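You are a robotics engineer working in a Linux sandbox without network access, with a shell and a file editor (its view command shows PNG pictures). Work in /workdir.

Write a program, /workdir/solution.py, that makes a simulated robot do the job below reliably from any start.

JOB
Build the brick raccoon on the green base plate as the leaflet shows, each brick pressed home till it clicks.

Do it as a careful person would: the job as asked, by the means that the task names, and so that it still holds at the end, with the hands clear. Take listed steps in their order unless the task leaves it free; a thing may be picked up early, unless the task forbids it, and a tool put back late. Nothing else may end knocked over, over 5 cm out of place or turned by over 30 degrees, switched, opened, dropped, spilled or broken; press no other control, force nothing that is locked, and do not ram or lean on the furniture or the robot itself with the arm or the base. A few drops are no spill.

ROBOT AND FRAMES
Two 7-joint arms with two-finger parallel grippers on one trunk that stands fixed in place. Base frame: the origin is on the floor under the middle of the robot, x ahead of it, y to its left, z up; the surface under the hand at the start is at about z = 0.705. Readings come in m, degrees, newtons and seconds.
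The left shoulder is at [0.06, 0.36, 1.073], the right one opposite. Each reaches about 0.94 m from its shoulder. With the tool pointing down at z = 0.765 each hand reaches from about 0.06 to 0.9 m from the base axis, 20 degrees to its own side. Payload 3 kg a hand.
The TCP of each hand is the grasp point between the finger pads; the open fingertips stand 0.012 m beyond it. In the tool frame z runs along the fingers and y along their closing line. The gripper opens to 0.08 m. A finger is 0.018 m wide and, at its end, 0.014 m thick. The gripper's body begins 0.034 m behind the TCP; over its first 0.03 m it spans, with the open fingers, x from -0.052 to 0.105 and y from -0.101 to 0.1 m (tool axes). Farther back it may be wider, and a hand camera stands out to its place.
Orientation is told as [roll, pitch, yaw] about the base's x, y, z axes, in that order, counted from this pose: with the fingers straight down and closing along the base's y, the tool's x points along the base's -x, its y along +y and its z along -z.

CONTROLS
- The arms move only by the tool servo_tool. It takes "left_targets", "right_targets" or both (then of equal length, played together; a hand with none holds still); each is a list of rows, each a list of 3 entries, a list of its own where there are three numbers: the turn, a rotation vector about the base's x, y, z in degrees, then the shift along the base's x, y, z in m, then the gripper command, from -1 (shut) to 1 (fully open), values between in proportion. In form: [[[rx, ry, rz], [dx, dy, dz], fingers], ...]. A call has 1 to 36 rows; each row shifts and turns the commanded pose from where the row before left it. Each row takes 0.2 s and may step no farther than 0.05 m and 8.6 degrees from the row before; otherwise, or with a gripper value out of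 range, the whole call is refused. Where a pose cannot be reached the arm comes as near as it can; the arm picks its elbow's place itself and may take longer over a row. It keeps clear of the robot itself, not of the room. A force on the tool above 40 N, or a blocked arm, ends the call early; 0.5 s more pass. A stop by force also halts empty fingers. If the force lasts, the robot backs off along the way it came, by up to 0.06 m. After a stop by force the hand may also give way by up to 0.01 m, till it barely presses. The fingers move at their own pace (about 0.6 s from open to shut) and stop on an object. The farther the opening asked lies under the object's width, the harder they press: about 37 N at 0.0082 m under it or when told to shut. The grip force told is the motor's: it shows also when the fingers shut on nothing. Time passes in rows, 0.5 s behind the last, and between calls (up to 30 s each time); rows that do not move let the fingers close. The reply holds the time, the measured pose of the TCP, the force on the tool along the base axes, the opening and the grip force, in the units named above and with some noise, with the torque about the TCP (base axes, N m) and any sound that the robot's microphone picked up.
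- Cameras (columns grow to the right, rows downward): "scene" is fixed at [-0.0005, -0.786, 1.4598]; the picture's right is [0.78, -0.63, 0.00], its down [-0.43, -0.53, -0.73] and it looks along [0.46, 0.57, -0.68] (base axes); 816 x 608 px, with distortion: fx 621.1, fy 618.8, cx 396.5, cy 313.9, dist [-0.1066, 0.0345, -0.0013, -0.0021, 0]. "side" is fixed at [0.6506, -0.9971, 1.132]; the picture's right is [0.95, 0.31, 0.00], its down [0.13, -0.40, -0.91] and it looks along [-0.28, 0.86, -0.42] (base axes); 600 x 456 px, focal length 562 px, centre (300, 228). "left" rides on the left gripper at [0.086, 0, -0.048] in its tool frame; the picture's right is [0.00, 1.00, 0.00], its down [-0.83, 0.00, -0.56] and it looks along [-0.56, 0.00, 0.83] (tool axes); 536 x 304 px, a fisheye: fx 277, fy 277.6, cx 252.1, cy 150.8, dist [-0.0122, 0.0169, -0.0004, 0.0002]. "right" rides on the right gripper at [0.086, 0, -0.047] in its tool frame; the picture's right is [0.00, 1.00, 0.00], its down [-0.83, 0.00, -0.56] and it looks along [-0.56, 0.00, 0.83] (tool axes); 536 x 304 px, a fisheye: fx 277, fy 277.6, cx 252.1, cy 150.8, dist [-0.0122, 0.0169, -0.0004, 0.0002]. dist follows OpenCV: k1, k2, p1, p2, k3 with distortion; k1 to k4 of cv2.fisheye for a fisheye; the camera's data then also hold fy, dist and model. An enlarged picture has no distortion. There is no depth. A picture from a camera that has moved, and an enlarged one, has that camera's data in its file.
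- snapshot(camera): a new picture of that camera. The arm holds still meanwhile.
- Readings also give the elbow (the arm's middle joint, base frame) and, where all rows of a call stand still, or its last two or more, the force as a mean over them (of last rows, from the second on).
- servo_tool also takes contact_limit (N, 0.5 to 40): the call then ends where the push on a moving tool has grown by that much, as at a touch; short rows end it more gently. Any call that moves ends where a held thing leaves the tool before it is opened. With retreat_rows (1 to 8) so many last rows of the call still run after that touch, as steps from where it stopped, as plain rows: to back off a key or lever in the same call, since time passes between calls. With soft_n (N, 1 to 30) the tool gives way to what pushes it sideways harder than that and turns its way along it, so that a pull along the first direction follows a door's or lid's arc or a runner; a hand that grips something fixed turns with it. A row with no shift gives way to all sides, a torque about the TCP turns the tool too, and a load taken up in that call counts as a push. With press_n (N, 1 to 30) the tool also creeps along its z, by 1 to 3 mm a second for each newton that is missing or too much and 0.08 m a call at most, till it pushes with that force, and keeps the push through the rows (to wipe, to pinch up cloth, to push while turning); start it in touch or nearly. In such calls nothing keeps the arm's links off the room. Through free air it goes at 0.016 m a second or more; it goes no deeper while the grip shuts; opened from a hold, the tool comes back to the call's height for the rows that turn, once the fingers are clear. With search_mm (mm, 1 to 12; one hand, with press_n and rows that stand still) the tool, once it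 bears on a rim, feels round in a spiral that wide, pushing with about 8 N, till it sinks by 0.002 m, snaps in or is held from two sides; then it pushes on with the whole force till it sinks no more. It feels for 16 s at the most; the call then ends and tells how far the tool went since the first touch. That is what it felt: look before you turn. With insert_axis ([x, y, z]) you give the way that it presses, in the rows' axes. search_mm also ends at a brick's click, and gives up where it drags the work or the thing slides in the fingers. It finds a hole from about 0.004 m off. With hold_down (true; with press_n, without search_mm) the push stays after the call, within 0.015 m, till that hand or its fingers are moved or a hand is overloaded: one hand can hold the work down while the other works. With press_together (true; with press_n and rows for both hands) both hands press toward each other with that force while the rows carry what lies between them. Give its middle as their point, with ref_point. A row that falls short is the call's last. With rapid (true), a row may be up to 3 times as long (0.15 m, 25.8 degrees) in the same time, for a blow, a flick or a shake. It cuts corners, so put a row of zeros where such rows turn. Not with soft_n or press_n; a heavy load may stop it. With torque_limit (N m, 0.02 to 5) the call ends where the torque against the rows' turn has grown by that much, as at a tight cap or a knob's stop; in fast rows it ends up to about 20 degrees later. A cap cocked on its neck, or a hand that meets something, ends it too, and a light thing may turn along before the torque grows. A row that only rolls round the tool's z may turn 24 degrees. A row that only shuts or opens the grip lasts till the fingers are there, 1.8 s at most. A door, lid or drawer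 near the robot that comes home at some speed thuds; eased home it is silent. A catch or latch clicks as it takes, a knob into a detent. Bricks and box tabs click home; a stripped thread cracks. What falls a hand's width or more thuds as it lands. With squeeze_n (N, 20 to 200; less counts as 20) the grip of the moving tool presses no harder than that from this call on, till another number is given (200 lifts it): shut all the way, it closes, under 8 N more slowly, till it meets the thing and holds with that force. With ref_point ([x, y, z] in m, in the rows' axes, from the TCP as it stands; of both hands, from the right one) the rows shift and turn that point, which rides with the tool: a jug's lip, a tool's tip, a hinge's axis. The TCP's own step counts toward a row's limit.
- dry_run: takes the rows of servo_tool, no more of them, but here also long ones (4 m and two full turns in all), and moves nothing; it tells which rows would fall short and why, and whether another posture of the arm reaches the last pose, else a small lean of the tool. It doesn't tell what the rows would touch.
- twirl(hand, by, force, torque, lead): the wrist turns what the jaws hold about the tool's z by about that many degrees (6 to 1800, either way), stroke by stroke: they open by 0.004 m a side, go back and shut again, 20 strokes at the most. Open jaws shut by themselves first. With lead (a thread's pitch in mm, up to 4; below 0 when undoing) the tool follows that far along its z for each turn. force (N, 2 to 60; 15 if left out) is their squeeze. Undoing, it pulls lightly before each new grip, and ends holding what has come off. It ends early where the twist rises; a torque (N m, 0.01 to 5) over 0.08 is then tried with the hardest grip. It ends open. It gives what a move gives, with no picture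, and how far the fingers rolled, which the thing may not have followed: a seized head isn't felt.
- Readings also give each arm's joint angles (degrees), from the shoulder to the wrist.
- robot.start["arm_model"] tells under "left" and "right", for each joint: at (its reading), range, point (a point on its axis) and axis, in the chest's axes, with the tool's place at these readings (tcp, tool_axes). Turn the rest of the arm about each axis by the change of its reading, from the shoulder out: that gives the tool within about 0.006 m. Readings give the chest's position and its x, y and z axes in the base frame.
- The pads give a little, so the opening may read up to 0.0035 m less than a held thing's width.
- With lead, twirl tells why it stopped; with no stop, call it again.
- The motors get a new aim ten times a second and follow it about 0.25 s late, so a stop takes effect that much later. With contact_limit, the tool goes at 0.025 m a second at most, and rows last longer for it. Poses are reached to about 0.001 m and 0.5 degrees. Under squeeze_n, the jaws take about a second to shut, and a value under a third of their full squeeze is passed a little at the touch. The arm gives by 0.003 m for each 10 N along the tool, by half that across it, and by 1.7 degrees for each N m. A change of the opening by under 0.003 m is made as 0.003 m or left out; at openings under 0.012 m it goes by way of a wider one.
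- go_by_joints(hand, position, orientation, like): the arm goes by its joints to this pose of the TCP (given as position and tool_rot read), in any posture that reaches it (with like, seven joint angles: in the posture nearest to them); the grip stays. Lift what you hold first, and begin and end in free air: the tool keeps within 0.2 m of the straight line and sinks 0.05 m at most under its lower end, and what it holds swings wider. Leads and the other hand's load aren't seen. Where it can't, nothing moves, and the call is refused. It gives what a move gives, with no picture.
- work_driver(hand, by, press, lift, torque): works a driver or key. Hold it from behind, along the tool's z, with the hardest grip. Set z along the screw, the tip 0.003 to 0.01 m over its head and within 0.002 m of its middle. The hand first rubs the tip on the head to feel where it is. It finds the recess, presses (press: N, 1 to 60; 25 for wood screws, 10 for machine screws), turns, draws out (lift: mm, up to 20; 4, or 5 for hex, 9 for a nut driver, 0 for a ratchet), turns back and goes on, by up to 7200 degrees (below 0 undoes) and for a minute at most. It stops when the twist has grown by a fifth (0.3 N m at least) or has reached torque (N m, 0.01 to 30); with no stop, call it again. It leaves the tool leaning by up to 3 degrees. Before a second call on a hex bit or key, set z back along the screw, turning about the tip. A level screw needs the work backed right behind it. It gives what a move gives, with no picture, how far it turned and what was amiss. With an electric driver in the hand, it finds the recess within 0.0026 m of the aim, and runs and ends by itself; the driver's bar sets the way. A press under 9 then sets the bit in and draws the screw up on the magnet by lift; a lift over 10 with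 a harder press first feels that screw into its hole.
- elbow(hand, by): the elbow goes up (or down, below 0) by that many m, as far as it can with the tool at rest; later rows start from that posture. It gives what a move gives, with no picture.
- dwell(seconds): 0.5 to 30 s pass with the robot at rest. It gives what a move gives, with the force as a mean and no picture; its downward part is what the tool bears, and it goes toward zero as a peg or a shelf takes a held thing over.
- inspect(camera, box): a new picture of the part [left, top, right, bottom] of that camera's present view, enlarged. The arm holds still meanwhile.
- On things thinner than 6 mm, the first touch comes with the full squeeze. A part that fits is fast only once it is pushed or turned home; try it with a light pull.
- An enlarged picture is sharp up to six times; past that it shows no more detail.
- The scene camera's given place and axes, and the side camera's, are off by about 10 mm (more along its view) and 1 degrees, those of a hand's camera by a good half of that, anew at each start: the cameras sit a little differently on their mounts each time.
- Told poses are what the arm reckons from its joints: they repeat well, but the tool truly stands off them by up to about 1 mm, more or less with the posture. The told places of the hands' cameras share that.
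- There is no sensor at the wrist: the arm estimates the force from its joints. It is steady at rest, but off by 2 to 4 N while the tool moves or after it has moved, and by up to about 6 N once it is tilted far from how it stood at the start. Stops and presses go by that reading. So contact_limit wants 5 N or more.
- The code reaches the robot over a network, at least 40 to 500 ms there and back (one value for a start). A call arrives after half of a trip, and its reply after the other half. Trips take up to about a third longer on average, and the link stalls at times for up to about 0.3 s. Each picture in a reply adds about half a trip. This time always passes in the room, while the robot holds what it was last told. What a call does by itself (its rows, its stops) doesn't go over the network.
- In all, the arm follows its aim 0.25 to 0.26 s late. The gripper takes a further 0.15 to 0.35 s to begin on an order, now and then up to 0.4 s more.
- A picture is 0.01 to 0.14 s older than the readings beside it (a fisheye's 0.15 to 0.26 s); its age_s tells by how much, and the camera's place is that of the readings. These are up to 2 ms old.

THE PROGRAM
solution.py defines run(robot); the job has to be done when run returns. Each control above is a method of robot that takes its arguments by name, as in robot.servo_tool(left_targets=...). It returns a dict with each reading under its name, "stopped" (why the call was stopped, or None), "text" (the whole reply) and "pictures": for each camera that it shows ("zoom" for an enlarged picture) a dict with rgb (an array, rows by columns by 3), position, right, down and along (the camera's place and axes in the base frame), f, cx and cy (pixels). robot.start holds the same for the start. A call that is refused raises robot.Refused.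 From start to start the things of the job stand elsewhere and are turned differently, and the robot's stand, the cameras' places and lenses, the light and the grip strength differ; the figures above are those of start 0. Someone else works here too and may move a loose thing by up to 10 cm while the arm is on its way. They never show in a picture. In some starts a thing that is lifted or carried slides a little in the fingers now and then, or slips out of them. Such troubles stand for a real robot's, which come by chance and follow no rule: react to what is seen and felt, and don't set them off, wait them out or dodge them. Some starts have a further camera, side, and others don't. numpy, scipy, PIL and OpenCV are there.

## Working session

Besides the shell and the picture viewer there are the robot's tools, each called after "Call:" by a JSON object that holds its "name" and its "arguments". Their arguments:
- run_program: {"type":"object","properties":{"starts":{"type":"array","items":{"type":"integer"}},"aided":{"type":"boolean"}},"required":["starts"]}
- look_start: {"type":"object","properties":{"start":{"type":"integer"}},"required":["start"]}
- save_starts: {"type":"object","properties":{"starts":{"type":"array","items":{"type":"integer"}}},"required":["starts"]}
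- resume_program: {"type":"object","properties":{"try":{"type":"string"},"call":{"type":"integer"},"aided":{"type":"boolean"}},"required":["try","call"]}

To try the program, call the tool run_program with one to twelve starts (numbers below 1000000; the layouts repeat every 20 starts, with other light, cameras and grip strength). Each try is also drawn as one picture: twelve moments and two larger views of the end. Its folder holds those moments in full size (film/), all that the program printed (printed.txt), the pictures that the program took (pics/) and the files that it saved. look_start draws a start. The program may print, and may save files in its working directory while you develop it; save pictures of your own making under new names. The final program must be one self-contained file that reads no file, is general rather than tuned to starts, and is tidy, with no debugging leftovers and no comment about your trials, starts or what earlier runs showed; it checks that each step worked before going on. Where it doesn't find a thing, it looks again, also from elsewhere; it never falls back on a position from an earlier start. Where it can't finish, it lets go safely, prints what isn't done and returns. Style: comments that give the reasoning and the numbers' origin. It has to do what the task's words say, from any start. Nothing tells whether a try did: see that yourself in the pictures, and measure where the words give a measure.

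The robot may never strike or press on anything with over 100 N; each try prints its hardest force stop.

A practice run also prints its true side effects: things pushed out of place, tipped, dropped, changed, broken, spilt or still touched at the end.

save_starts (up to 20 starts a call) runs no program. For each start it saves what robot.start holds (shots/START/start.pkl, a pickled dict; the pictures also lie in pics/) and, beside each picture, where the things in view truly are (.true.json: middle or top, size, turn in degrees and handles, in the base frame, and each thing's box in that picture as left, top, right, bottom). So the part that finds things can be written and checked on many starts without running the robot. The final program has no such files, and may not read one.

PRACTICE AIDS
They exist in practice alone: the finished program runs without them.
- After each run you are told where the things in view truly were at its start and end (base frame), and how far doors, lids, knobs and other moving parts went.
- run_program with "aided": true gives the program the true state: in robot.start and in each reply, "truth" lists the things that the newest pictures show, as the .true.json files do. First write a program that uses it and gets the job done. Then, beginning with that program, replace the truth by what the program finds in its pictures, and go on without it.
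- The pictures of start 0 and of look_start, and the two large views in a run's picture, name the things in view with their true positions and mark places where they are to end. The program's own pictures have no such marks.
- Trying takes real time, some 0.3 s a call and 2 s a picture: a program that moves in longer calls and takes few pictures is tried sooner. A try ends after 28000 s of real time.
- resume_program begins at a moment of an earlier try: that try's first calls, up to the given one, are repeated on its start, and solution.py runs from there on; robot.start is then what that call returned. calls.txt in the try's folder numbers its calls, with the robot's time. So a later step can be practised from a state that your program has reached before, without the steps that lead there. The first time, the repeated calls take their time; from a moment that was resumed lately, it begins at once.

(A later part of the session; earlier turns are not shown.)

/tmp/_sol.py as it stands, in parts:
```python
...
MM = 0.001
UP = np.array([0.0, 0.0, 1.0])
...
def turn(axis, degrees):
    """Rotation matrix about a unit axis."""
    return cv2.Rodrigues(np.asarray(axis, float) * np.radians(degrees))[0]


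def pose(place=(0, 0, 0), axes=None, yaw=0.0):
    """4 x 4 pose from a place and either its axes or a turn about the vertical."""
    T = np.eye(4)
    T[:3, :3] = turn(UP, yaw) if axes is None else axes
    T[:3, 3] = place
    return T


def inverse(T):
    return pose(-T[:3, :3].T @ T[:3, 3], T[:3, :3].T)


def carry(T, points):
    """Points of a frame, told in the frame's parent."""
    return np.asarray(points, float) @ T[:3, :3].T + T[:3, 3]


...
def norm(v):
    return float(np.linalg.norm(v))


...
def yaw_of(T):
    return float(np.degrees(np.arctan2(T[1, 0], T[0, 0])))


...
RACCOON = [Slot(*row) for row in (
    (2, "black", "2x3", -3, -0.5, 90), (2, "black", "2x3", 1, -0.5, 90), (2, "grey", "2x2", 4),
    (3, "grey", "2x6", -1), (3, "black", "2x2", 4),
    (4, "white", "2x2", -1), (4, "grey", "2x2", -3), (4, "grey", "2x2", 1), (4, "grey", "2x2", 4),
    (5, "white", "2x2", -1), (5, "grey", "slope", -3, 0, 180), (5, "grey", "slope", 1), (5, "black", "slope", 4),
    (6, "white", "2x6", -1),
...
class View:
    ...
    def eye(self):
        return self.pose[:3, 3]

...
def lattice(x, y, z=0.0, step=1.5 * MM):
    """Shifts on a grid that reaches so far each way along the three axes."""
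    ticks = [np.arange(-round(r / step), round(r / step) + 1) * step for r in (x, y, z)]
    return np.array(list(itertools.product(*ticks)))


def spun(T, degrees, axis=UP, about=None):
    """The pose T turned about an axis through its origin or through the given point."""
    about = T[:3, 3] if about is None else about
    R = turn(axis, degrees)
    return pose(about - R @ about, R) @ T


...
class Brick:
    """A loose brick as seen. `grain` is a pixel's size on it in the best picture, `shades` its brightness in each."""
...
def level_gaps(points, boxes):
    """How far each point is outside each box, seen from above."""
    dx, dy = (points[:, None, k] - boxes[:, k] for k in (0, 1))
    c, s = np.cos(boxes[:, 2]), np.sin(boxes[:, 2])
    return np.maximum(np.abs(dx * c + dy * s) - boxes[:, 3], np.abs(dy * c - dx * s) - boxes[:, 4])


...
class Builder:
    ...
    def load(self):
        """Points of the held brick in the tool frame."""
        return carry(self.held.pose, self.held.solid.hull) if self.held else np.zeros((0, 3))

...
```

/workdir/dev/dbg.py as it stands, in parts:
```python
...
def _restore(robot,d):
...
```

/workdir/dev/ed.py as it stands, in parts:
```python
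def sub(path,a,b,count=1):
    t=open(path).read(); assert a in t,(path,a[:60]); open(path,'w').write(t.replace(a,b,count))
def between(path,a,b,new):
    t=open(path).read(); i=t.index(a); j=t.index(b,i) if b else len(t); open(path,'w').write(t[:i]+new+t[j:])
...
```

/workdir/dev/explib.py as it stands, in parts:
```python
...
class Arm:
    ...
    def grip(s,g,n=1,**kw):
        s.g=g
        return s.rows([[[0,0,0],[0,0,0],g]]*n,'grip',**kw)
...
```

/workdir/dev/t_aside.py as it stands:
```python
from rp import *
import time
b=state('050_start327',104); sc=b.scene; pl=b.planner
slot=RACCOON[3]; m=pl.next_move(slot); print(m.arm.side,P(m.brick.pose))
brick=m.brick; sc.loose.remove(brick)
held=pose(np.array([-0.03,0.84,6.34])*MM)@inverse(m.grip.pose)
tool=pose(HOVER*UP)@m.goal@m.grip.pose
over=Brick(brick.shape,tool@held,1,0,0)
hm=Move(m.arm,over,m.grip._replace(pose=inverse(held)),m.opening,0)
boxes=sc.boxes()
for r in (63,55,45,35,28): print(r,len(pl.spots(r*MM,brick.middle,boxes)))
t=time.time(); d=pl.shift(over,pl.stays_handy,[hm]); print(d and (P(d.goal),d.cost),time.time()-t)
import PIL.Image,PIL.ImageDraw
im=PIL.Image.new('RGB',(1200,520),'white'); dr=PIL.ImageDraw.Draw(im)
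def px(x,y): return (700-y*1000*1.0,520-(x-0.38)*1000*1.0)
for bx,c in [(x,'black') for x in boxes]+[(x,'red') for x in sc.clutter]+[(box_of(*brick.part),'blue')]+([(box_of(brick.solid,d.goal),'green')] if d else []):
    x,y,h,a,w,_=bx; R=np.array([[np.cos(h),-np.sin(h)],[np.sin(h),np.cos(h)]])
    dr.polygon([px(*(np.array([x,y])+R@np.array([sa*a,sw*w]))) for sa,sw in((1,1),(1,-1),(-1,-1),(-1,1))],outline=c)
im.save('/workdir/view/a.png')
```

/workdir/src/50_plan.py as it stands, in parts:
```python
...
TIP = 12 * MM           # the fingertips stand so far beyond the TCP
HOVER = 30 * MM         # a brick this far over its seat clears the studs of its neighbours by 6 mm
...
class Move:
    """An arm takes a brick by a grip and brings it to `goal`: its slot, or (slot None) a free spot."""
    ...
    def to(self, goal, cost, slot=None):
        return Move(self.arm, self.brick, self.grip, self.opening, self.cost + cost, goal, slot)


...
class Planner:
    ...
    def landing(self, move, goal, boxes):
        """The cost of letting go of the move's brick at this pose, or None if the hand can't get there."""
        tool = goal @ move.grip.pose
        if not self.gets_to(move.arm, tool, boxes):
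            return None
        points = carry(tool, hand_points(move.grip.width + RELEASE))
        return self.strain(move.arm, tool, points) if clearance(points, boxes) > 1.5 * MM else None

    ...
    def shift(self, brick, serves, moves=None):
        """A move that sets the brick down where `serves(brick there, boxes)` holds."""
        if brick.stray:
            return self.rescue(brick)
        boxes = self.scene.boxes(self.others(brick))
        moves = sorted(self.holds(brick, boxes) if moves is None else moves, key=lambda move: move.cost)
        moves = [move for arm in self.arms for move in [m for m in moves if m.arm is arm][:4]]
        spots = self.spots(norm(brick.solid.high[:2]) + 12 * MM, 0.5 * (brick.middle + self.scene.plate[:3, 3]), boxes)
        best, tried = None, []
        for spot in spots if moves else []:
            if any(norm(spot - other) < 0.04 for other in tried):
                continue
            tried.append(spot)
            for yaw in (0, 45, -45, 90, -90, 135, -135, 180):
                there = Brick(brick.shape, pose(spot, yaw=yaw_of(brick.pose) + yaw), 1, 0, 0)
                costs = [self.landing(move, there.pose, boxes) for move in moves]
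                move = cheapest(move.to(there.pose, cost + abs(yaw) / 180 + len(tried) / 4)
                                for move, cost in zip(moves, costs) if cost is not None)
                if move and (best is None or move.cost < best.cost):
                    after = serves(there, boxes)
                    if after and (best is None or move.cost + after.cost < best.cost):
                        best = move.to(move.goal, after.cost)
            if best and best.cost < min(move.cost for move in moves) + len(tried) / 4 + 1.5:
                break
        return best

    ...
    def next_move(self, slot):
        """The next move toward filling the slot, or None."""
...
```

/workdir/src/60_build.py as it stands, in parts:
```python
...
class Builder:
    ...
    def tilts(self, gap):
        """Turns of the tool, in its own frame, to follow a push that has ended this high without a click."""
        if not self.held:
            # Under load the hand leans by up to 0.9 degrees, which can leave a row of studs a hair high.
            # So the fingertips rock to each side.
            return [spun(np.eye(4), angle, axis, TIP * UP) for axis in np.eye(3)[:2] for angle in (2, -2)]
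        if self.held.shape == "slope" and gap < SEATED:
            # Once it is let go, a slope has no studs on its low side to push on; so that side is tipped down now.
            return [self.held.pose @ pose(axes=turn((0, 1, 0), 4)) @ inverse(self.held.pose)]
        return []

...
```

View /workdir/view/a.png

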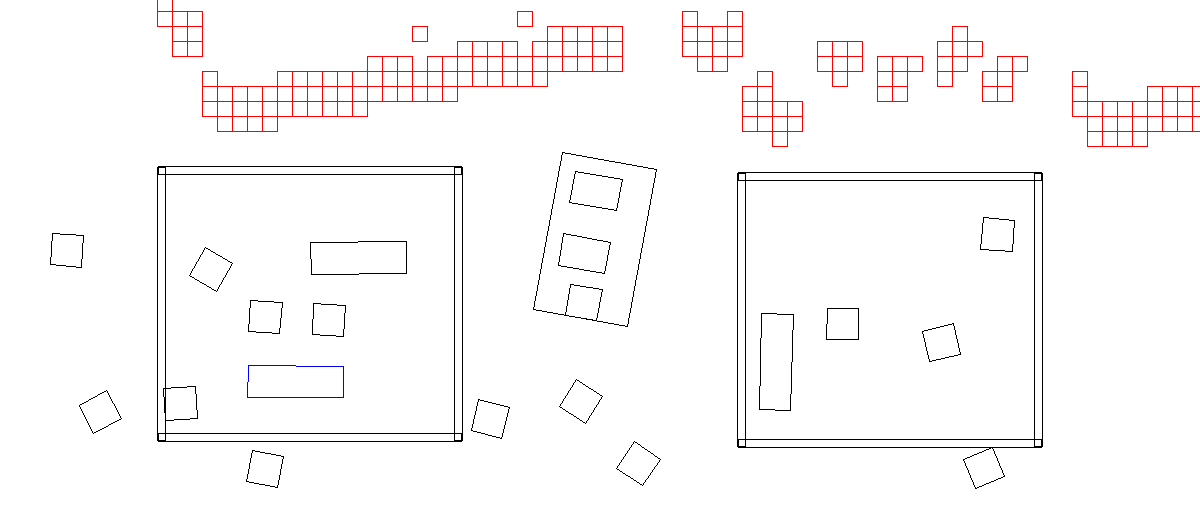

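```bash
cd /workdir && grep -n "def lattice" -A8 src/*.py && python - <<'EOF'
import sys; sys.path.insert(0,'dev')
from ed import *
between(P,'''        spots = self.spots(norm(brick.solid.high[:2])''','''                costs = [self.landing(move, there.pose''','''        room, obstacles = 12 * MM, np.vstack([boxes, self.scene.clutter])
        footprint = lattice(*brick.solid.high[:2], step=5 * MM)
        spots = self.spots(brick.solid.high[1] + room, 0.5 * (brick.middle + self.scene.plate[:3, 3]), boxes)
        best, tried = None, []
        for spot in spots if moves else []:
            if any(norm(spot - other) < 0.04 for other in tried):
                continue
            goals = {yaw: pose(spot, yaw=yaw_of(brick.pose) + yaw) for yaw in (0, 45, -45, 90, -90, 135, -135, 180)}
            goals = {yaw: T for yaw, T in goals.items() if level_gaps(carry(T, footprint), obstacles).min() > room}
            tried += [spot] if goals else []
            for yaw, goal in goals.items():
                there = Brick(brick.shape, goal, 1, 0, 0)
''')
sub(P,'self.landing(move, there.pose, boxes) for move in moves]','self.landing(move, goal, boxes) for move in moves]')
sub(P,'move.to(there.pose, cost + abs(yaw)','move.to(goal, cost + abs(yaw)')
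sub(B,'''            # So the fingertips rock to each side.
            return [spun(np.eye(4), angle, axis, TIP * UP) for axis in np.eye(3)[:2] for angle in (2, -2)]
''','''            # So the fingertips rock to each side, with 3 N less, since one row takes little.
            return [spun(pose(-2 * MM * UP), angle, axis, TIP * UP) for axis in np.eye(3)[:2] for angle in (2, -2)]
''')
EOF
awk 'length>120' src/*.py; sed -n '/def shift/,/def roomy/p' src/50_plan.py; ./mk.sh dev/dbg.py; cd dev; python t_aside.py
```

```text
src/22_search.py:52:def lattice(x, y, z=0.0, step=1.5 * MM):
src/22_search.py-53-    """Shifts on a grid that reaches so far each way along the three axes."""
src/22_search.py-54-    ticks = [np.arange(-round(r / step), round(r / step) + 1) * step for r in (x, y, z)]
src/22_search.py-55-    return np.array(list(itertools.product(*ticks)))
src/22_search.py-56-
src/22_search.py-57-
src/22_search.py-58-def spun(T, degrees, axis=UP, about=None):
src/22_search.py-59-    """The pose T turned about an axis through its origin or through the given point."""
src/22_search.py-60-    about = T[:3, 3] if about is None else about
    def shift(self, brick, serves, moves=None):
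        """A move that sets the brick down where `serves(brick there, boxes)` holds."""
        if brick.stray:
            return self.rescue(brick)
        boxes = self.scene.boxes(self.others(brick))
        moves = sorted(self.holds(brick, boxes) if moves is None else moves, key=lambda move: move.cost)
        moves = [move for arm in self.arms for move in [m for m in moves if m.arm is arm][:4]]
        room, obstacles = 12 * MM, np.vstack([boxes, self.scene.clutter])
        footprint = lattice(*brick.solid.high[:2], step=5 * MM)
        spots = self.spots(brick.solid.high[1] + room, 0.5 * (brick.middle + self.scene.plate[:3, 3]), boxes)
        best, tried = None, []
        for spot in spots if moves else []:
            if any(norm(spot - other) < 0.04 for other in tried):
                continue
            goals = {yaw: pose(spot, yaw=yaw_of(brick.pose) + yaw) for yaw in (0, 45, -45, 90, -90, 135, -135, 180)}
            goals = {yaw: T for yaw, T in goals.items() if level_gaps(carry(T, footprint), obstacles).min() > room}
            tried += [spot] if goals else []
            for yaw, goal in goals.items():
                there = Brick(brick.shape, goal, 1, 0, 0)
                costs = [self.landing(move, goal, boxes) for move in moves]
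                move = cheapest(move.to(goal, cost + abs(yaw) / 180 + len(tried) / 4)
                                for move, cost in zip(moves, costs) if cost is not None)
                if move and (best is None or move.cost < best.cost):
                    after = serves(there, boxes)
                    if after and (best is None or move.cost + after.cost < best.cost):
                        best = move.to(move.goal, after.cost)
            if best and best.cost < min(move.cost for move in moves) + len(tried) / 4 + 1.5:
                break
        return best

    def roomy_spots(self, brick, boxes):
2373 solution.py
left (0.5183 0.4043 0.7104 y89.5)
63 0
55 10
45 46
35 176
28 287
('(0.5255 0.0149 0.7054 y169.7)', np.float64(2.5)) 0.15444111824035645
```

```bash
cd /workdir && sed -i 's/room, obstacles = 12 \* MM/room, obstacles = 15 * MM/' src/50_plan.py && ./mk.sh dev/dbg.py && cat > dev/t_aside2.py <<'EOF'
from rp import *
import time,sys
rng=np.random.default_rng(int(sys.argv[1])); bad=n=0; worst=0
fs=sorted(glob.glob('/workdir/runs/04[12]_*/state_*.pkl')+glob.glob('/workdir/runs/050_*/state_*.pkl'))[int(sys.argv[1])::2]
for f in fs:
    b=_restore(None,pickle.load(open(f,'rb'))); sc=b.scene; pl=b.planner
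    slot=RACCOON[len(sc.built)]; m=pl.next_move(slot)
    if m is None: print('no move',f); continue
    if not m.slot: continue
    brick=m.brick; sc.loose.remove(brick)
    for k in range(2):
        sl=np.array([rng.uniform(-10,10),0,rng.uniform(-9,9)])*MM; a=rng.uniform(-25,25)*k
        held=pose(sl,turn((0,1,0),a))@inverse(m.grip.pose)
        tool=pose(HOVER*UP)@m.goal@m.grip.pose
        over=Brick(brick.shape,tool@held,1,0,0)
        hm=Move(m.arm,over,m.grip._replace(pose=inverse(held)),m.opening,0)
        t=time.time(); d=pl.shift(over,pl.stays_handy,[hm]); worst=max(worst,time.time()-t); n+=1
        if d is None: bad+=1; print('NONE',f[14:],slot,(sl*1000).round(),round(a))
print(n,bad,worst)
EOF
cd dev; (python t_aside2.py 0 > /tmp/a0.txt 2>&1 &  python t_aside2.py 1 > /tmp/a1.txt 2>&1; wait); tail -12 /tmp/a0.txt /tmp/a1.txt
```

```text
2373 solution.pytail: option used in invalid context -- 1
```

```bash
cat /tmp/a0.txt /tmp/a1.txt | tail -n 30
```

```text
Traceback (most recent call last):
  File "/workdir/dev/t_aside2.py", line 6, in <module>
    b=_restore(None,pickle.load(open(f,'rb'))); sc=b.scene; pl=b.planner
      ^^^^^^^^
NameError: name '_restore' is not defined
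Traceback (most recent call last):
  File "/workdir/dev/t_aside2.py", line 6, in <module>
    b=_restore(None,pickle.load(open(f,'rb'))); sc=b.scene; pl=b.planner
      ^^^^^^^^
NameError: name '_restore' is not defined
```

```bash
cd /workdir/dev; sed -i 's/^from rp import \*/from rp import *\nfrom rp import _restore/' t_aside2.py; (timeout 560 python t_aside2.py 0 > /tmp/a0.txt 2>&1 & timeout 560 python t_aside2.py 1 > /tmp/a1.txt 2>&1; wait); cat /tmp/a0.txt /tmp/a1.txt | tail -n 30
```

```text
no move /workdir/runs/041_start300/state_446.pkl
no move /workdir/runs/050_start323/state_541.pkl
540 0 0.1959381103515625
526 0 0.26929688453674316
```

Call:
{"name": "run_program", "arguments": {"starts": [327,330,331,332,333,334,335,336,337,338,339]}}

```text
start 327: the program ran to its end; ended at 1096 s after 520 calls; force stops 0; side effects: none; picture: runs/051_start327/film.png
truly, at the start (base frame, m): green base plate middle [0.656, 0.107, 0.71], turned -10.0 degrees; black two-by-three brick middle [0.628, -0.2, 0.722], turned 140.0 degrees; black two-by-three brick middle [0.481, -0.215, 0.722], turned 102.0 degrees; grey two-by-two brick middle [0.579, 0.371, 0.722], turned 87.0 degrees; grey two-by-six brick middle [0.538, -0.077, 0.722], turned 178.0 degrees; black two-by-two brick middle [0.649, 0.633, 0.717], turned 177.0 degrees; grey two-by-two brick middle [0.488, 0.599, 0.717], turned -152.0 degrees; white two-by-two brick middle [0.665, -0.298, 0.722], turned 176.0 degrees; grey two-by-two brick middle [0.436, 0.061, 0.717], turned 147.0 degrees; grey two-by-two brick middle [0.648, 0.006, 0.717], turned 21.0 degrees; grey two-by-two sloped brick middle [0.496, 0.519, 0.722], turned -176.0 degrees; white two-by-two brick middle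 [0.431, 0.434, 0.717], turned 79.0 degrees; grey two-by-two sloped brick middle [0.432, -0.284, 0.717], turned 113.0 degrees; black two-by-two sloped brick middle [0.557, -0.242, 0.722], turned -77.0 degrees; white two-by-six brick middle [0.642, 0.341, 0.722], turned -89.0 degrees; black two-by-two brick middle [0.499, 0.119, 0.717], turned -122.0 degrees
truly, at the end (base frame, m): green base plate middle [0.663, 0.101, 0.71], turned -10.0 degrees; black two-by-three brick middle [0.649, 0.111, 0.723], turned 80.0 degrees; black two-by-three brick middle [0.712, 0.101, 0.723], turned -100.0 degrees; grey two-by-two brick middle [0.679, 0.098, 0.819], turned 170.0 degrees; grey two-by-six brick middle [0.679, 0.098, 0.838], turned 170.0 degrees; black two-by-two brick middle [0.71, 0.092, 0.819], turned 80.0 degrees; grey two-by-two brick middle [0.6, 0.112, 0.761], turned 170.0 degrees; white two-by-two brick middle [0.679, 0.098, 0.781], turned -100.0 degrees; grey two-by-two brick middle [0.647, 0.103, 0.761], turned -100.0 degrees; grey two-by-two brick middle [0.6, 0.112, 0.723], turned -10.0 degrees; grey two-by-two sloped brick middle [0.71, 0.092, 0.781], turned -10.0 degrees; white two-by-two brick middle [0.679, 0.098, 0.761], turned -10.0 degrees; grey two-by-two sloped brick middle [0.647, 0.103, 0.781], turned 170.0 degrees; black two-by-two sloped brick middle [0.647, 0.103, 0.858], turned -10.0 degrees; white two-by-six brick middle [0.679, 0.098, 0.8], turned -10.0 degrees; black two-by-two brick middle [0.6, 0.112, 0.742], turned -10.0 degrees
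The raccoon is built; all its bricks have clicked.

start 330: the program ran to its end; ended at 1334 s after 882 calls; force stops 2, the hardest at 40 N; side effects: none; picture: runs/051_start330/film.png
truly, at the start (base frame, m): green base plate middle [0.659, 0.022, 0.71], turned 153.0 degrees; black two-by-three brick middle [0.64, -0.253, 0.722], turned -91.0 degrees; black two-by-three brick middle [0.618, -0.379, 0.722], turned 5.0 degrees; grey two-by-two brick middle [0.579, 0.271, 0.722], turned 87.0 degrees; grey two-by-six brick middle [0.511, -0.214, 0.722], turned 89.0 degrees; black two-by-two brick middle [0.426, 0.331, 0.717], turned -90.0 degrees; grey two-by-two brick middle [0.566, 0.486, 0.717], turned 2.0 degrees; white two-by-two brick middle [0.52, -0.063, 0.717], turned -42.0 degrees; grey two-by-two brick middle [0.642, -0.32, 0.722], turned -159.0 degrees; grey two-by-two brick middle [0.641, -0.178, 0.722], turned -94.0 degrees; grey two-by-two sloped brick middle [0.479, 0.523, 0.717], turned -45.0 degrees; white two-by-two brick middle [0.435, 0.14, 0.717], turned 50.0 degrees; grey two-by-two sloped brick middle [0.543, -0.378, 0.722], turned -84.0 degrees; black two-by-two sloped brick middle [0.573, -0.309, 0.722], turned 94.0 degrees; white two-by-six brick middle [0.642, 0.241, 0.722], turned -89.0 degrees; black two-by-two brick middle [0.509, -0.301, 0.722], turned -100.0 degrees
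truly, at the end (base frame, m): green base plate middle [0.681, 0.028, 0.71], turned 150.0 degrees; black two-by-three brick middle [0.727, 0.011, 0.723], turned 60.0 degrees; black two-by-three brick middle [0.671, 0.043, 0.723], turned 60.0 degrees; grey two-by-two brick middle [0.626, 0.06, 0.761], turned 150.0 degrees; grey two-by-six brick middle [0.695, 0.019, 0.838], turned 150.0 degrees; black two-by-two brick middle [0.626, 0.06, 0.742], turned -120.0 degrees; grey two-by-two brick middle [0.667, 0.036, 0.761], turned -30.0 degrees; white two-by-two brick middle [0.695, 0.02, 0.761], turned 60.0 degrees; grey two-by-two brick middle [0.695, 0.019, 0.819], turned -30.0 degrees; grey two-by-two brick middle [0.723, 0.004, 0.761], turned -30.0 degrees; grey two-by-two sloped brick middle [0.667, 0.036, 0.781], turned 150.0 degrees; white two-by-two brick middle [0.695, 0.02, 0.781], turned 150.0 degrees; grey two-by-two sloped brick middle [0.723, 0.004, 0.781], turned -30.0 degrees; black two-by-two sloped brick middle [0.723, 0.003, 0.858], turned 150.0 degrees; white two-by-six brick middle [0.695, 0.02, 0.8], turned -30.0 degrees; black two-by-two brick middle [0.723, 0.003, 0.819], turned -30.0 degrees
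Not finished: a joint has not clicked.

start 331: the program ran to its end; ended at 839 s after 468 calls; force stops 1, the hardest at 40 N; side effects: none; picture: runs/051_start331/film.png
truly, at the start (base frame, m): green base plate middle [0.709, 0.011, 0.71], turned -148.0 degrees; black two-by-three brick middle [0.69, -0.253, 0.722], turned -91.0 degrees; black two-by-three brick middle [0.549, -0.193, 0.722], turned -85.0 degrees; grey two-by-two brick middle [0.629, 0.271, 0.722], turned 87.0 degrees; grey two-by-six brick middle [0.502, -0.022, 0.717], turned -80.0 degrees; black two-by-two brick middle [0.697, 0.333, 0.722], turned -91.0 degrees; grey two-by-two brick middle [0.545, 0.457, 0.717], turned -4.0 degrees; white two-by-two brick middle [0.686, -0.412, 0.722], turned -139.0 degrees; grey two-by-two brick middle [0.56, -0.411, 0.722], turned 140.0 degrees; grey two-by-two brick middle [0.583, -0.048, 0.717], turned 7.0 degrees; grey two-by-two sloped brick middle [0.681, 0.466, 0.717], turned -156.0 degrees; white two-by-two brick middle [0.482, 0.358, 0.717], turned -40.0 degrees; grey two-by-two sloped brick middle [0.484, -0.356, 0.717], turned -161.0 degrees; black two-by-two sloped brick middle [0.623, -0.309, 0.722], turned 94.0 degrees; white two-by-six brick middle [0.692, 0.241, 0.722], turned -89.0 degrees; black two-by-two brick middle [0.565, -0.474, 0.717], turned 14.0 degrees
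truly, at the end (base frame, m): green base plate middle [0.621, 0.04, 0.71], turned 145.0 degrees; black two-by-three brick middle [0.577, 0.06, 0.723], turned -125.0 degrees; black two-by-three brick middle [0.63, 0.024, 0.723], turned -125.0 degrees; grey two-by-two brick middle [0.634, 0.031, 0.761], turned -35.0 degrees; grey two-by-six brick middle [0.608, 0.049, 0.742], turned 145.0 degrees; black two-by-two brick middle [0.674, 0.003, 0.742], turned -125.0 degrees; grey two-by-two brick middle [0.674, 0.003, 0.762], turned -125.0 degrees; white two-by-two brick middle [0.608, 0.049, 0.761], turned 145.0 degrees; grey two-by-two brick middle [0.608, 0.049, 0.819], turned 55.0 degrees; grey two-by-two brick middle [0.674, 0.003, 0.723], turned -35.0 degrees; grey two-by-two sloped brick middle [0.634, 0.031, 0.781], turned -35.0 degrees; white two-by-two brick middle [0.608, 0.049, 0.781], turned -125.0 degrees; grey two-by-two sloped brick middle [0.582, 0.067, 0.781], turned 145.0 degrees; black two-by-two sloped brick middle [0.623, -0.309, 0.722], turned 94.0 degrees; white two-by-six brick middle [0.608, 0.049, 0.8], turned 145.0 degrees; black two-by-two brick middle [0.622, 0.039, 0.838], turned -35.0 degrees
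Not finished: the plate was not found again.
Not built: step 7: black 2x2 at stud +1.
Not built: step 8: grey 2x6 at stud -1.
Not built: step 9: black slope at stud -3.
Not built: step 9: black slope at stud +1.

start 332: the program ran to its end; ended at 1212 s after 570 calls; force stops 0; side effects: none; picture: runs/051_start332/film.png
truly, at the start (base frame, m): green base plate middle [0.658, 0.077, 0.71], turned 28.0 degrees; black two-by-three brick middle [0.64, -0.203, 0.722], turned -91.0 degrees; black two-by-three brick middle [0.676, -0.272, 0.722], turned -121.0 degrees; grey two-by-two brick middle [0.579, 0.321, 0.722], turned 87.0 degrees; grey two-by-six brick middle [0.531, -0.146, 0.722], turned -176.0 degrees; black two-by-two brick middle [0.529, 0.282, 0.722], turned -84.0 degrees; grey two-by-two brick middle [0.653, 0.582, 0.717], turned 13.0 degrees; white two-by-two brick middle [0.514, -0.472, 0.717], turned 139.0 degrees; grey two-by-two brick middle [0.664, -0.347, 0.722], turned 175.0 degrees; grey two-by-two brick middle [0.641, -0.128, 0.722], turned -94.0 degrees; grey two-by-two sloped brick middle [0.524, 0.417, 0.722], turned 177.0 degrees; white two-by-two brick middle [0.577, 0.26, 0.722], turned 89.0 degrees; grey two-by-two sloped brick middle [0.571, -0.349, 0.722], turned -127.0 degrees; black two-by-two sloped brick middle [0.573, -0.259, 0.722], turned 94.0 degrees; white two-by-six brick middle [0.642, 0.291, 0.722], turned -89.0 degrees; black two-by-two brick middle [0.529, -0.06, 0.717], turned -173.0 degrees
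truly, at the end (base frame, m): green base plate middle [0.664, 0.077, 0.71], turned 27.0 degrees; black two-by-three brick middle [0.703, 0.106, 0.723], turned -63.0 degrees; black two-by-three brick middle [0.646, 0.077, 0.723], turned -63.0 degrees; grey two-by-two brick middle [0.607, 0.048, 0.761], turned -153.0 degrees; grey two-by-six brick middle [0.678, 0.084, 0.838], turned -153.0 degrees; black two-by-two brick middle [0.707, 0.099, 0.819], turned -63.0 degrees; grey two-by-two brick middle [0.65, 0.07, 0.761], turned -153.0 degrees; white two-by-two brick middle [0.678, 0.084, 0.781], turned 117.0 degrees; grey two-by-two brick middle [0.678, 0.084, 0.819], turned 117.0 degrees; grey two-by-two brick middle [0.607, 0.048, 0.723], turned -153.0 degrees; grey two-by-two sloped brick middle [0.707, 0.099, 0.781], turned 27.0 degrees; white two-by-two brick middle [0.678, 0.085, 0.761], turned 27.0 degrees; grey two-by-two sloped brick middle [0.65, 0.07, 0.781], turned -153.0 degrees; black two-by-two sloped brick middle [0.707, 0.099, 0.858], turned -153.0 degrees; white two-by-six brick middle [0.678, 0.084, 0.8], turned 27.0 degrees; black two-by-two brick middle [0.607, 0.048, 0.742], turned 117.0 degrees
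The raccoon is built; all its bricks have clicked.

start 333: the program ran to its end; ended at 1116 s after 648 calls; force stops 0; side effects: none; picture: runs/051_start333/film.png
truly, at the start (base frame, m): green base plate middle [0.638, -0.093, 0.71], turned -27.0 degrees; black two-by-three brick middle [0.64, -0.303, 0.722], turned -91.0 degrees; black two-by-three brick middle [0.649, -0.382, 0.722], turned -148.0 degrees; grey two-by-two brick middle [0.587, 0.272, 0.722], turned 8.0 degrees; grey two-by-six brick middle [0.437, -0.172, 0.717], turned -99.0 degrees; black two-by-two brick middle [0.616, 0.497, 0.717], turned 126.0 degrees; grey two-by-two brick middle [0.515, 0.436, 0.717], turned 16.0 degrees; white two-by-two brick middle [0.535, -0.515, 0.717], turned 135.0 degrees; grey two-by-two brick middle [0.493, -0.015, 0.717], turned 136.0 degrees; grey two-by-two brick middle [0.497, -0.128, 0.717], turned -103.0 degrees; grey two-by-two sloped brick middle [0.432, 0.37, 0.717], turned -133.0 degrees; white two-by-two brick middle [0.52, 0.359, 0.722], turned -64.0 degrees; grey two-by-two sloped brick middle [0.541, -0.215, 0.722], turned 23.0 degrees; black two-by-two sloped brick middle [0.558, -0.355, 0.722], turned 17.0 degrees; white two-by-six brick middle [0.642, 0.191, 0.722], turned -89.0 degrees; black two-by-two brick middle [0.625, -0.221, 0.722], turned 19.0 degrees
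truly, at the end (base frame, m): green base plate middle [0.647, -0.095, 0.71], turned -26.0 degrees; black two-by-three brick middle [0.694, -0.108, 0.723], turned -116.0 degrees; black two-by-three brick middle [0.636, -0.081, 0.723], turned -116.0 degrees; grey two-by-two brick middle [0.59, -0.067, 0.762], turned -26.0 degrees; grey two-by-six brick middle [0.662, -0.101, 0.838], turned -26.0 degrees; black two-by-two brick middle [0.633, -0.087, 0.819], turned 64.0 degrees; grey two-by-two brick middle [0.633, -0.088, 0.761], turned -26.0 degrees; white two-by-two brick middle [0.662, -0.101, 0.781], turned -26.0 degrees; grey two-by-two brick middle [0.691, -0.115, 0.762], turned -116.0 degrees; grey two-by-two brick middle [0.59, -0.067, 0.723], turned 64.0 degrees; grey two-by-two sloped brick middle [0.633, -0.088, 0.781], turned 154.0 degrees; white two-by-two brick middle [0.662, -0.101, 0.761], turned -116.0 degrees; grey two-by-two sloped brick middle [0.691, -0.115, 0.781], turned -26.0 degrees; black two-by-two sloped brick middle [0.59, -0.067, 0.781], turned 155.0 degrees; white two-by-six brick middle [0.662, -0.101, 0.8], turned -26.0 degrees; black two-by-two brick middle [0.59, -0.067, 0.742], turned -115.0 degrees
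The raccoon is built; all its bricks have clicked.

start 334: the program ran to its end; ended at 946 s after 613 calls; force stops 0; side effects: none; picture: runs/051_start334/film.png
truly, at the start (base frame, m): green base plate middle [0.74, -0.027, 0.71], turned 123.0 degrees; black two-by-three brick middle [0.74, -0.303, 0.722], turned -91.0 degrees; black two-by-three brick middle [0.675, -0.446, 0.722], turned -171.0 degrees; grey two-by-two brick middle [0.679, 0.221, 0.722], turned 87.0 degrees; grey two-by-six brick middle [0.593, -0.282, 0.722], turned 69.0 degrees; black two-by-two brick middle [0.602, 0.159, 0.722], turned -116.0 degrees; grey two-by-two brick middle [0.533, 0.288, 0.717], turned 48.0 degrees; white two-by-two brick middle [0.729, -0.551, 0.717], turned -126.0 degrees; grey two-by-two brick middle [0.531, 0.055, 0.717], turned -68.0 degrees; grey two-by-two brick middle [0.612, -0.126, 0.717], turned -47.0 degrees; grey two-by-two sloped brick middle [0.609, 0.463, 0.717], turned 35.0 degrees; white two-by-two brick middle [0.609, 0.24, 0.722], turned -37.0 degrees; grey two-by-two sloped brick middle [0.578, -0.571, 0.717], turned 150.0 degrees; black two-by-two sloped brick middle [0.673, -0.359, 0.722], turned 94.0 degrees; white two-by-six brick middle [0.741, 0.191, 0.722], turned -89.0 degrees; black two-by-two brick middle [0.745, -0.445, 0.722], turned 127.0 degrees
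truly, at the end (base frame, m): green base plate middle [0.744, -0.023, 0.71], turned 124.0 degrees; black two-by-three brick middle [0.746, -0.041, 0.723], turned -146.0 degrees; black two-by-three brick middle [0.71, 0.012, 0.723], turned -146.0 degrees; grey two-by-two brick middle [0.78, -0.076, 0.762], turned -146.0 degrees; grey two-by-six brick middle [0.735, -0.01, 0.838], turned 124.0 degrees; black two-by-two brick middle [0.717, 0.017, 0.819], turned -146.0 degrees; grey two-by-two brick middle [0.735, -0.01, 0.819], turned -56.0 degrees; white two-by-two brick middle [0.735, -0.01, 0.761], turned -146.0 degrees; grey two-by-two brick middle [0.717, 0.017, 0.761], turned -146.0 degrees; grey two-by-two brick middle [0.78, -0.076, 0.723], turned 34.0 degrees; grey two-by-two sloped brick middle [0.717, 0.017, 0.781], turned 124.0 degrees; white two-by-two brick middle [0.735, -0.01, 0.781], turned -56.0 degrees; grey two-by-two sloped brick middle [0.753, -0.036, 0.781], turned -56.0 degrees; black two-by-two sloped brick middle [0.78, -0.076, 0.781], turned -56.0 degrees; white two-by-six brick middle [0.735, -0.01, 0.8], turned -56.0 degrees; black two-by-two brick middle [0.78, -0.076, 0.742], turned -56.0 degrees
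The raccoon is built; all its bricks have clicked.

start 335: the program ran to its end; ended at 832 s after 496 calls; force stops 0; side effects: none; picture: runs/051_start335/film.png
truly, at the start (base frame, m): green base plate middle [0.522, 0.06, 0.71], turned 77.0 degrees; black two-by-three brick middle [0.535, -0.274, 0.722], turned 81.0 degrees; black two-by-three brick middle [0.563, -0.36, 0.722], turned -155.0 degrees; grey two-by-two brick middle [0.479, 0.321, 0.722], turned 87.0 degrees; grey two-by-six brick middle [0.39, 0.076, 0.717], turned 180.0 degrees; black two-by-two brick middle [0.537, 0.569, 0.717], turned -104.0 degrees; grey two-by-two brick middle [0.438, 0.439, 0.722], turned 175.0 degrees; white two-by-two brick middle [0.389, -0.273, 0.722], turned 141.0 degrees; grey two-by-two brick middle [0.394, -0.445, 0.717], turned -98.0 degrees; grey two-by-two brick middle [0.503, -0.125, 0.722], turned -54.0 degrees; grey two-by-two sloped brick middle [0.366, 0.53, 0.717], turned 8.0 degrees; white two-by-two brick middle [0.329, 0.434, 0.717], turned -171.0 degrees; grey two-by-two sloped brick middle [0.496, -0.449, 0.717], turned -42.0 degrees; black two-by-two sloped brick middle [0.473, -0.259, 0.722], turned 94.0 degrees; white two-by-six brick middle [0.541, 0.291, 0.722], turned -89.0 degrees; black two-by-two brick middle [0.444, -0.144, 0.722], turned -121.0 degrees
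truly, at the end (base frame, m): green base plate middle [0.53, 0.058, 0.71], turned 76.0 degrees; black two-by-three brick middle [0.526, 0.01, 0.723], turned 166.0 degrees; black two-by-three brick middle [0.542, 0.072, 0.723], turned 165.0 degrees; grey two-by-two brick middle [0.518, 0.012, 0.762], turned -14.0 degrees; grey two-by-six brick middle [0.526, 0.043, 0.742], turned 76.0 degrees; black two-by-two brick middle [0.546, 0.12, 0.742], turned 75.0 degrees; grey two-by-two brick middle [0.534, 0.074, 0.762], turned 166.0 degrees; white two-by-two brick middle [0.526, 0.043, 0.781], turned 166.0 degrees; grey two-by-two brick middle [0.546, 0.12, 0.762], turned -104.0 degrees; grey two-by-two brick middle [0.526, 0.043, 0.819], turned -15.0 degrees; grey two-by-two sloped brick middle [0.534, 0.074, 0.781], turned 75.0 degrees; white two-by-two brick middle [0.526, 0.043, 0.762], turned 75.0 degrees; grey two-by-two sloped brick middle [0.518, 0.012, 0.781], turned -104.0 degrees; black two-by-two sloped brick middle [0.546, 0.12, 0.781], turned 76.0 degrees; white two-by-six brick middle [0.526, 0.043, 0.8], turned -104.0 degrees; black two-by-two brick middle [0.518, 0.012, 0.819], turned -104.0 degrees
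The raccoon is built; all its bricks have clicked.

start 336: the program ran to its end; ended at 958 s after 542 calls; force stops 0; side effects: none; picture: runs/051_start336/film.png
truly, at the start (base frame, m): green base plate middle [0.724, 0.123, 0.71], turned 53.0 degrees; black two-by-three brick middle [0.74, -0.153, 0.722], turned -91.0 degrees; black two-by-three brick middle [0.563, -0.006, 0.717], turned -19.0 degrees; grey two-by-two brick middle [0.694, 0.358, 0.722], turned -79.0 degrees; grey two-by-six brick middle [0.567, 0.099, 0.717], turned 141.0 degrees; black two-by-two brick middle [0.722, 0.498, 0.722], turned 115.0 degrees; grey two-by-two brick middle [0.711, 0.589, 0.717], turned -165.0 degrees; white two-by-two brick middle [0.683, -0.381, 0.717], turned -179.0 degrees; grey two-by-two brick middle [0.672, -0.081, 0.722], turned -87.0 degrees; grey two-by-two brick middle [0.607, -0.079, 0.722], turned 98.0 degrees; grey two-by-two sloped brick middle [0.628, 0.587, 0.717], turned -12.0 degrees; white two-by-two brick middle [0.641, 0.306, 0.722], turned 9.0 degrees; grey two-by-two sloped brick middle [0.763, -0.23, 0.722], turned -176.0 degrees; black two-by-two sloped brick middle [0.683, -0.228, 0.722], turned -125.0 degrees; white two-by-six brick middle [0.742, 0.341, 0.722], turned -89.0 degrees; black two-by-two brick middle [0.596, -0.426, 0.717], turned 22.0 degrees
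truly, at the end (base frame, m): green base plate middle [0.734, 0.12, 0.71], turned 53.0 degrees; black two-by-three brick middle [0.75, 0.128, 0.723], turned 143.0 degrees; black two-by-three brick middle [0.712, 0.077, 0.723], turned -37.0 degrees; grey two-by-two brick middle [0.705, 0.082, 0.762], turned 143.0 degrees; grey two-by-six brick middle [0.725, 0.107, 0.742], turned 53.0 degrees; black two-by-two brick middle [0.773, 0.171, 0.742], turned 53.0 degrees; grey two-by-two brick middle [0.773, 0.171, 0.762], turned 53.0 degrees; white two-by-two brick middle [0.725, 0.107, 0.781], turned -37.0 degrees; grey two-by-two brick middle [0.744, 0.133, 0.761], turned -127.0 degrees; grey two-by-two brick middle [0.725, 0.107, 0.819], turned 143.0 degrees; grey two-by-two sloped brick middle [0.705, 0.082, 0.781], turned -127.0 degrees; white two-by-two brick middle [0.725, 0.107, 0.761], turned -127.0 degrees; grey two-by-two sloped brick middle [0.744, 0.133, 0.781], turned 53.0 degrees; black two-by-two sloped brick middle [0.744, 0.133, 0.858], turned -127.0 degrees; white two-by-six brick middle [0.725, 0.107, 0.8], turned -127.0 degrees; black two-by-two brick middle [0.705, 0.082, 0.819], turned 53.0 degrees
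The raccoon is built; all its bricks have clicked.

start 337: the program ran to its end; ended at 948 s after 517 calls; force stops 0; side effects: none; picture: runs/051_start337/film.png
truly, at the start (base frame, m): green base plate middle [0.602, -0.022, 0.71], turned -68.0 degrees; black two-by-three brick middle [0.59, -0.253, 0.722], turned -91.0 degrees; black two-by-three brick middle [0.399, -0.488, 0.717], turned -86.0 degrees; grey two-by-two brick middle [0.529, 0.271, 0.722], turned 87.0 degrees; grey two-by-six brick middle [0.486, -0.179, 0.722], turned 22.0 degrees; black two-by-two brick middle [0.579, 0.517, 0.717], turned -102.0 degrees; grey two-by-two brick middle [0.481, 0.391, 0.722], turned -9.0 degrees; white two-by-two brick middle [0.602, -0.386, 0.722], turned 55.0 degrees; grey two-by-two brick middle [0.401, -0.031, 0.717], turned -160.0 degrees; grey two-by-two brick middle [0.438, 0.049, 0.717], turned -28.0 degrees; grey two-by-two sloped brick middle [0.501, 0.202, 0.722], turned 167.0 degrees; white two-by-two brick middle [0.389, 0.136, 0.717], turned -163.0 degrees; grey two-by-two sloped brick middle [0.481, -0.41, 0.722], turned 115.0 degrees; black two-by-two sloped brick middle [0.517, -0.326, 0.722], turned -29.0 degrees; white two-by-six brick middle [0.592, 0.241, 0.722], turned -89.0 degrees; black two-by-two brick middle [0.478, -0.007, 0.717], turned 169.0 degrees
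truly, at the end (base frame, m): green base plate middle [0.609, -0.019, 0.71], turned -67.0 degrees; black two-by-three brick middle [0.583, 0.022, 0.723], turned -157.0 degrees; black two-by-three brick middle [0.608, -0.037, 0.723], turned -157.0 degrees; grey two-by-two brick middle [0.603, -0.004, 0.819], turned 23.0 degrees; grey two-by-six brick middle [0.603, -0.004, 0.838], turned 113.0 degrees; black two-by-two brick middle [0.616, -0.034, 0.819], turned 113.0 degrees; grey two-by-two brick middle [0.634, -0.078, 0.762], turned 23.0 degrees; white two-by-two brick middle [0.603, -0.004, 0.761], turned 23.0 degrees; grey two-by-two brick middle [0.59, 0.025, 0.762], turned -67.0 degrees; grey two-by-two brick middle [0.634, -0.078, 0.723], turned 23.0 degrees; grey two-by-two sloped brick middle [0.59, 0.025, 0.781], turned 113.0 degrees; white two-by-two brick middle [0.603, -0.004, 0.781], turned 113.0 degrees; grey two-by-two sloped brick middle [0.616, -0.034, 0.781], turned -67.0 degrees; black two-by-two sloped brick middle [0.635, -0.078, 0.781], turned -67.0 degrees; white two-by-six brick middle [0.603, -0.004, 0.8], turned -67.0 degrees; black two-by-two brick middle [0.634, -0.078, 0.742], turned -157.0 degrees
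The raccoon is built; all its bricks have clicked.

start 338: the program ran to its end; ended at 980 s after 593 calls; force stops 0; side effects: none; picture: runs/051_start338/film.png
truly, at the start (base frame, m): green base plate middle [0.697, -0.062, 0.71], turned 28.0 degrees; black two-by-three brick middle [0.69, -0.303, 0.722], turned -91.0 degrees; black two-by-three brick middle [0.679, -0.429, 0.722], turned -179.0 degrees; grey two-by-two brick middle [0.629, 0.221, 0.722], turned 87.0 degrees; grey two-by-six brick middle [0.582, -0.231, 0.722], turned -168.0 degrees; black two-by-two brick middle [0.644, 0.471, 0.717], turned 160.0 degrees; grey two-by-two brick middle [0.602, 0.367, 0.722], turned -171.0 degrees; white two-by-two brick middle [0.48, -0.461, 0.717], turned -54.0 degrees; grey two-by-two brick middle [0.536, -0.002, 0.717], turned 18.0 degrees; grey two-by-two brick middle [0.537, -0.081, 0.717], turned -79.0 degrees; grey two-by-two sloped brick middle [0.563, 0.454, 0.717], turned 118.0 degrees; white two-by-two brick middle [0.579, 0.171, 0.722], turned -18.0 degrees; grey two-by-two sloped brick middle [0.537, -0.402, 0.722], turned -64.0 degrees; black two-by-two sloped brick middle [0.623, -0.359, 0.722], turned 94.0 degrees; white two-by-six brick middle [0.691, 0.191, 0.722], turned -89.0 degrees; black two-by-two brick middle [0.54, -0.142, 0.717], turned -100.0 degrees
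truly, at the end (base frame, m): green base plate middle [0.708, -0.061, 0.71], turned 24.0 degrees; black two-by-three brick middle [0.748, -0.034, 0.723], turned -66.0 degrees; black two-by-three brick middle [0.69, -0.06, 0.723], turned -66.0 degrees; grey two-by-two brick middle [0.649, -0.086, 0.762], turned -156.0 degrees; grey two-by-six brick middle [0.722, -0.054, 0.838], turned -156.0 degrees; black two-by-two brick middle [0.693, -0.067, 0.819], turned -66.0 degrees; grey two-by-two brick middle [0.722, -0.054, 0.819], turned 114.0 degrees; white two-by-two brick middle [0.722, -0.054, 0.781], turned -156.0 degrees; grey two-by-two brick middle [0.752, -0.041, 0.761], turned 24.0 degrees; grey two-by-two brick middle [0.649, -0.087, 0.723], turned -66.0 degrees; grey two-by-two sloped brick middle [0.693, -0.067, 0.781], turned -156.0 degrees; white two-by-two brick middle [0.722, -0.054, 0.761], turned -66.0 degrees; grey two-by-two sloped brick middle [0.752, -0.041, 0.781], turned 24.0 degrees; black two-by-two sloped brick middle [0.752, -0.041, 0.858], turned -156.0 degrees; white two-by-six brick middle [0.722, -0.054, 0.8], turned 24.0 degrees; black two-by-two brick middle [0.649, -0.086, 0.742], turned 114.0 degrees
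The raccoon is built; all its bricks have clicked.

start 339: the program ran to its end; ended at 1080 s after 530 calls; force stops 0; side effects: none; picture: runs/051_start339/film.png
truly, at the start (base frame, m): green base plate middle [0.695, 0.045, 0.71], turned -155.0 degrees; black two-by-three brick middle [0.69, -0.253, 0.722], turned -91.0 degrees; black two-by-three brick middle [0.586, -0.187, 0.722], turned 132.0 degrees; grey two-by-two brick middle [0.629, 0.271, 0.722], turned 87.0 degrees; grey two-by-six brick middle [0.695, -0.18, 0.722], turned 154.0 degrees; black two-by-two brick middle [0.528, 0.5, 0.717], turned 32.0 degrees; grey two-by-two brick middle [0.486, 0.346, 0.717], turned 176.0 degrees; white two-by-two brick middle [0.627, -0.371, 0.722], turned 87.0 degrees; grey two-by-two brick middle [0.524, -0.091, 0.717], turned -44.0 degrees; grey two-by-two brick middle [0.541, 0.079, 0.717], turned 162.0 degrees; grey two-by-two sloped brick middle [0.707, 0.542, 0.717], turned 53.0 degrees; white two-by-two brick middle [0.627, 0.21, 0.722], turned 89.0 degrees; grey two-by-two sloped brick middle [0.557, -0.284, 0.722], turned 155.0 degrees; black two-by-two sloped brick middle [0.623, -0.309, 0.722], turned 94.0 degrees; white two-by-six brick middle [0.692, 0.241, 0.722], turned -89.0 degrees; black two-by-two brick middle [0.705, -0.386, 0.722], turned 173.0 degrees
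truly, at the end (base frame, m): green base plate middle [0.704, 0.045, 0.71], turned -157.0 degrees; black two-by-three brick middle [0.664, 0.019, 0.723], turned -67.0 degrees; black two-by-three brick middle [0.722, 0.044, 0.723], turned 113.0 degrees; grey two-by-two brick middle [0.719, 0.051, 0.761], turned 23.0 degrees; grey two-by-six brick middle [0.69, 0.039, 0.838], turned 23.0 degrees; black two-by-two brick middle [0.763, 0.071, 0.742], turned 23.0 degrees; grey two-by-two brick middle [0.69, 0.039, 0.819], turned -157.0 degrees; white two-by-two brick middle [0.69, 0.039, 0.781], turned 113.0 degrees; grey two-by-two brick middle [0.763, 0.071, 0.762], turned 113.0 degrees; grey two-by-two brick middle [0.763, 0.071, 0.723], turned -67.0 degrees; grey two-by-two sloped brick middle [0.66, 0.026, 0.781], turned -157.0 degrees; white two-by-two brick middle [0.69, 0.039, 0.762], turned 113.0 degrees; grey two-by-two sloped brick middle [0.719, 0.051, 0.781], turned 23.0 degrees; black two-by-two sloped brick middle [0.719, 0.051, 0.858], turned -157.0 degrees; white two-by-six brick middle [0.69, 0.039, 0.8], turned -157.0 degrees; black two-by-two brick middle [0.719, 0.051, 0.819], turned 113.0 degrees
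The raccoon is built; all its bricks have clicked.
```

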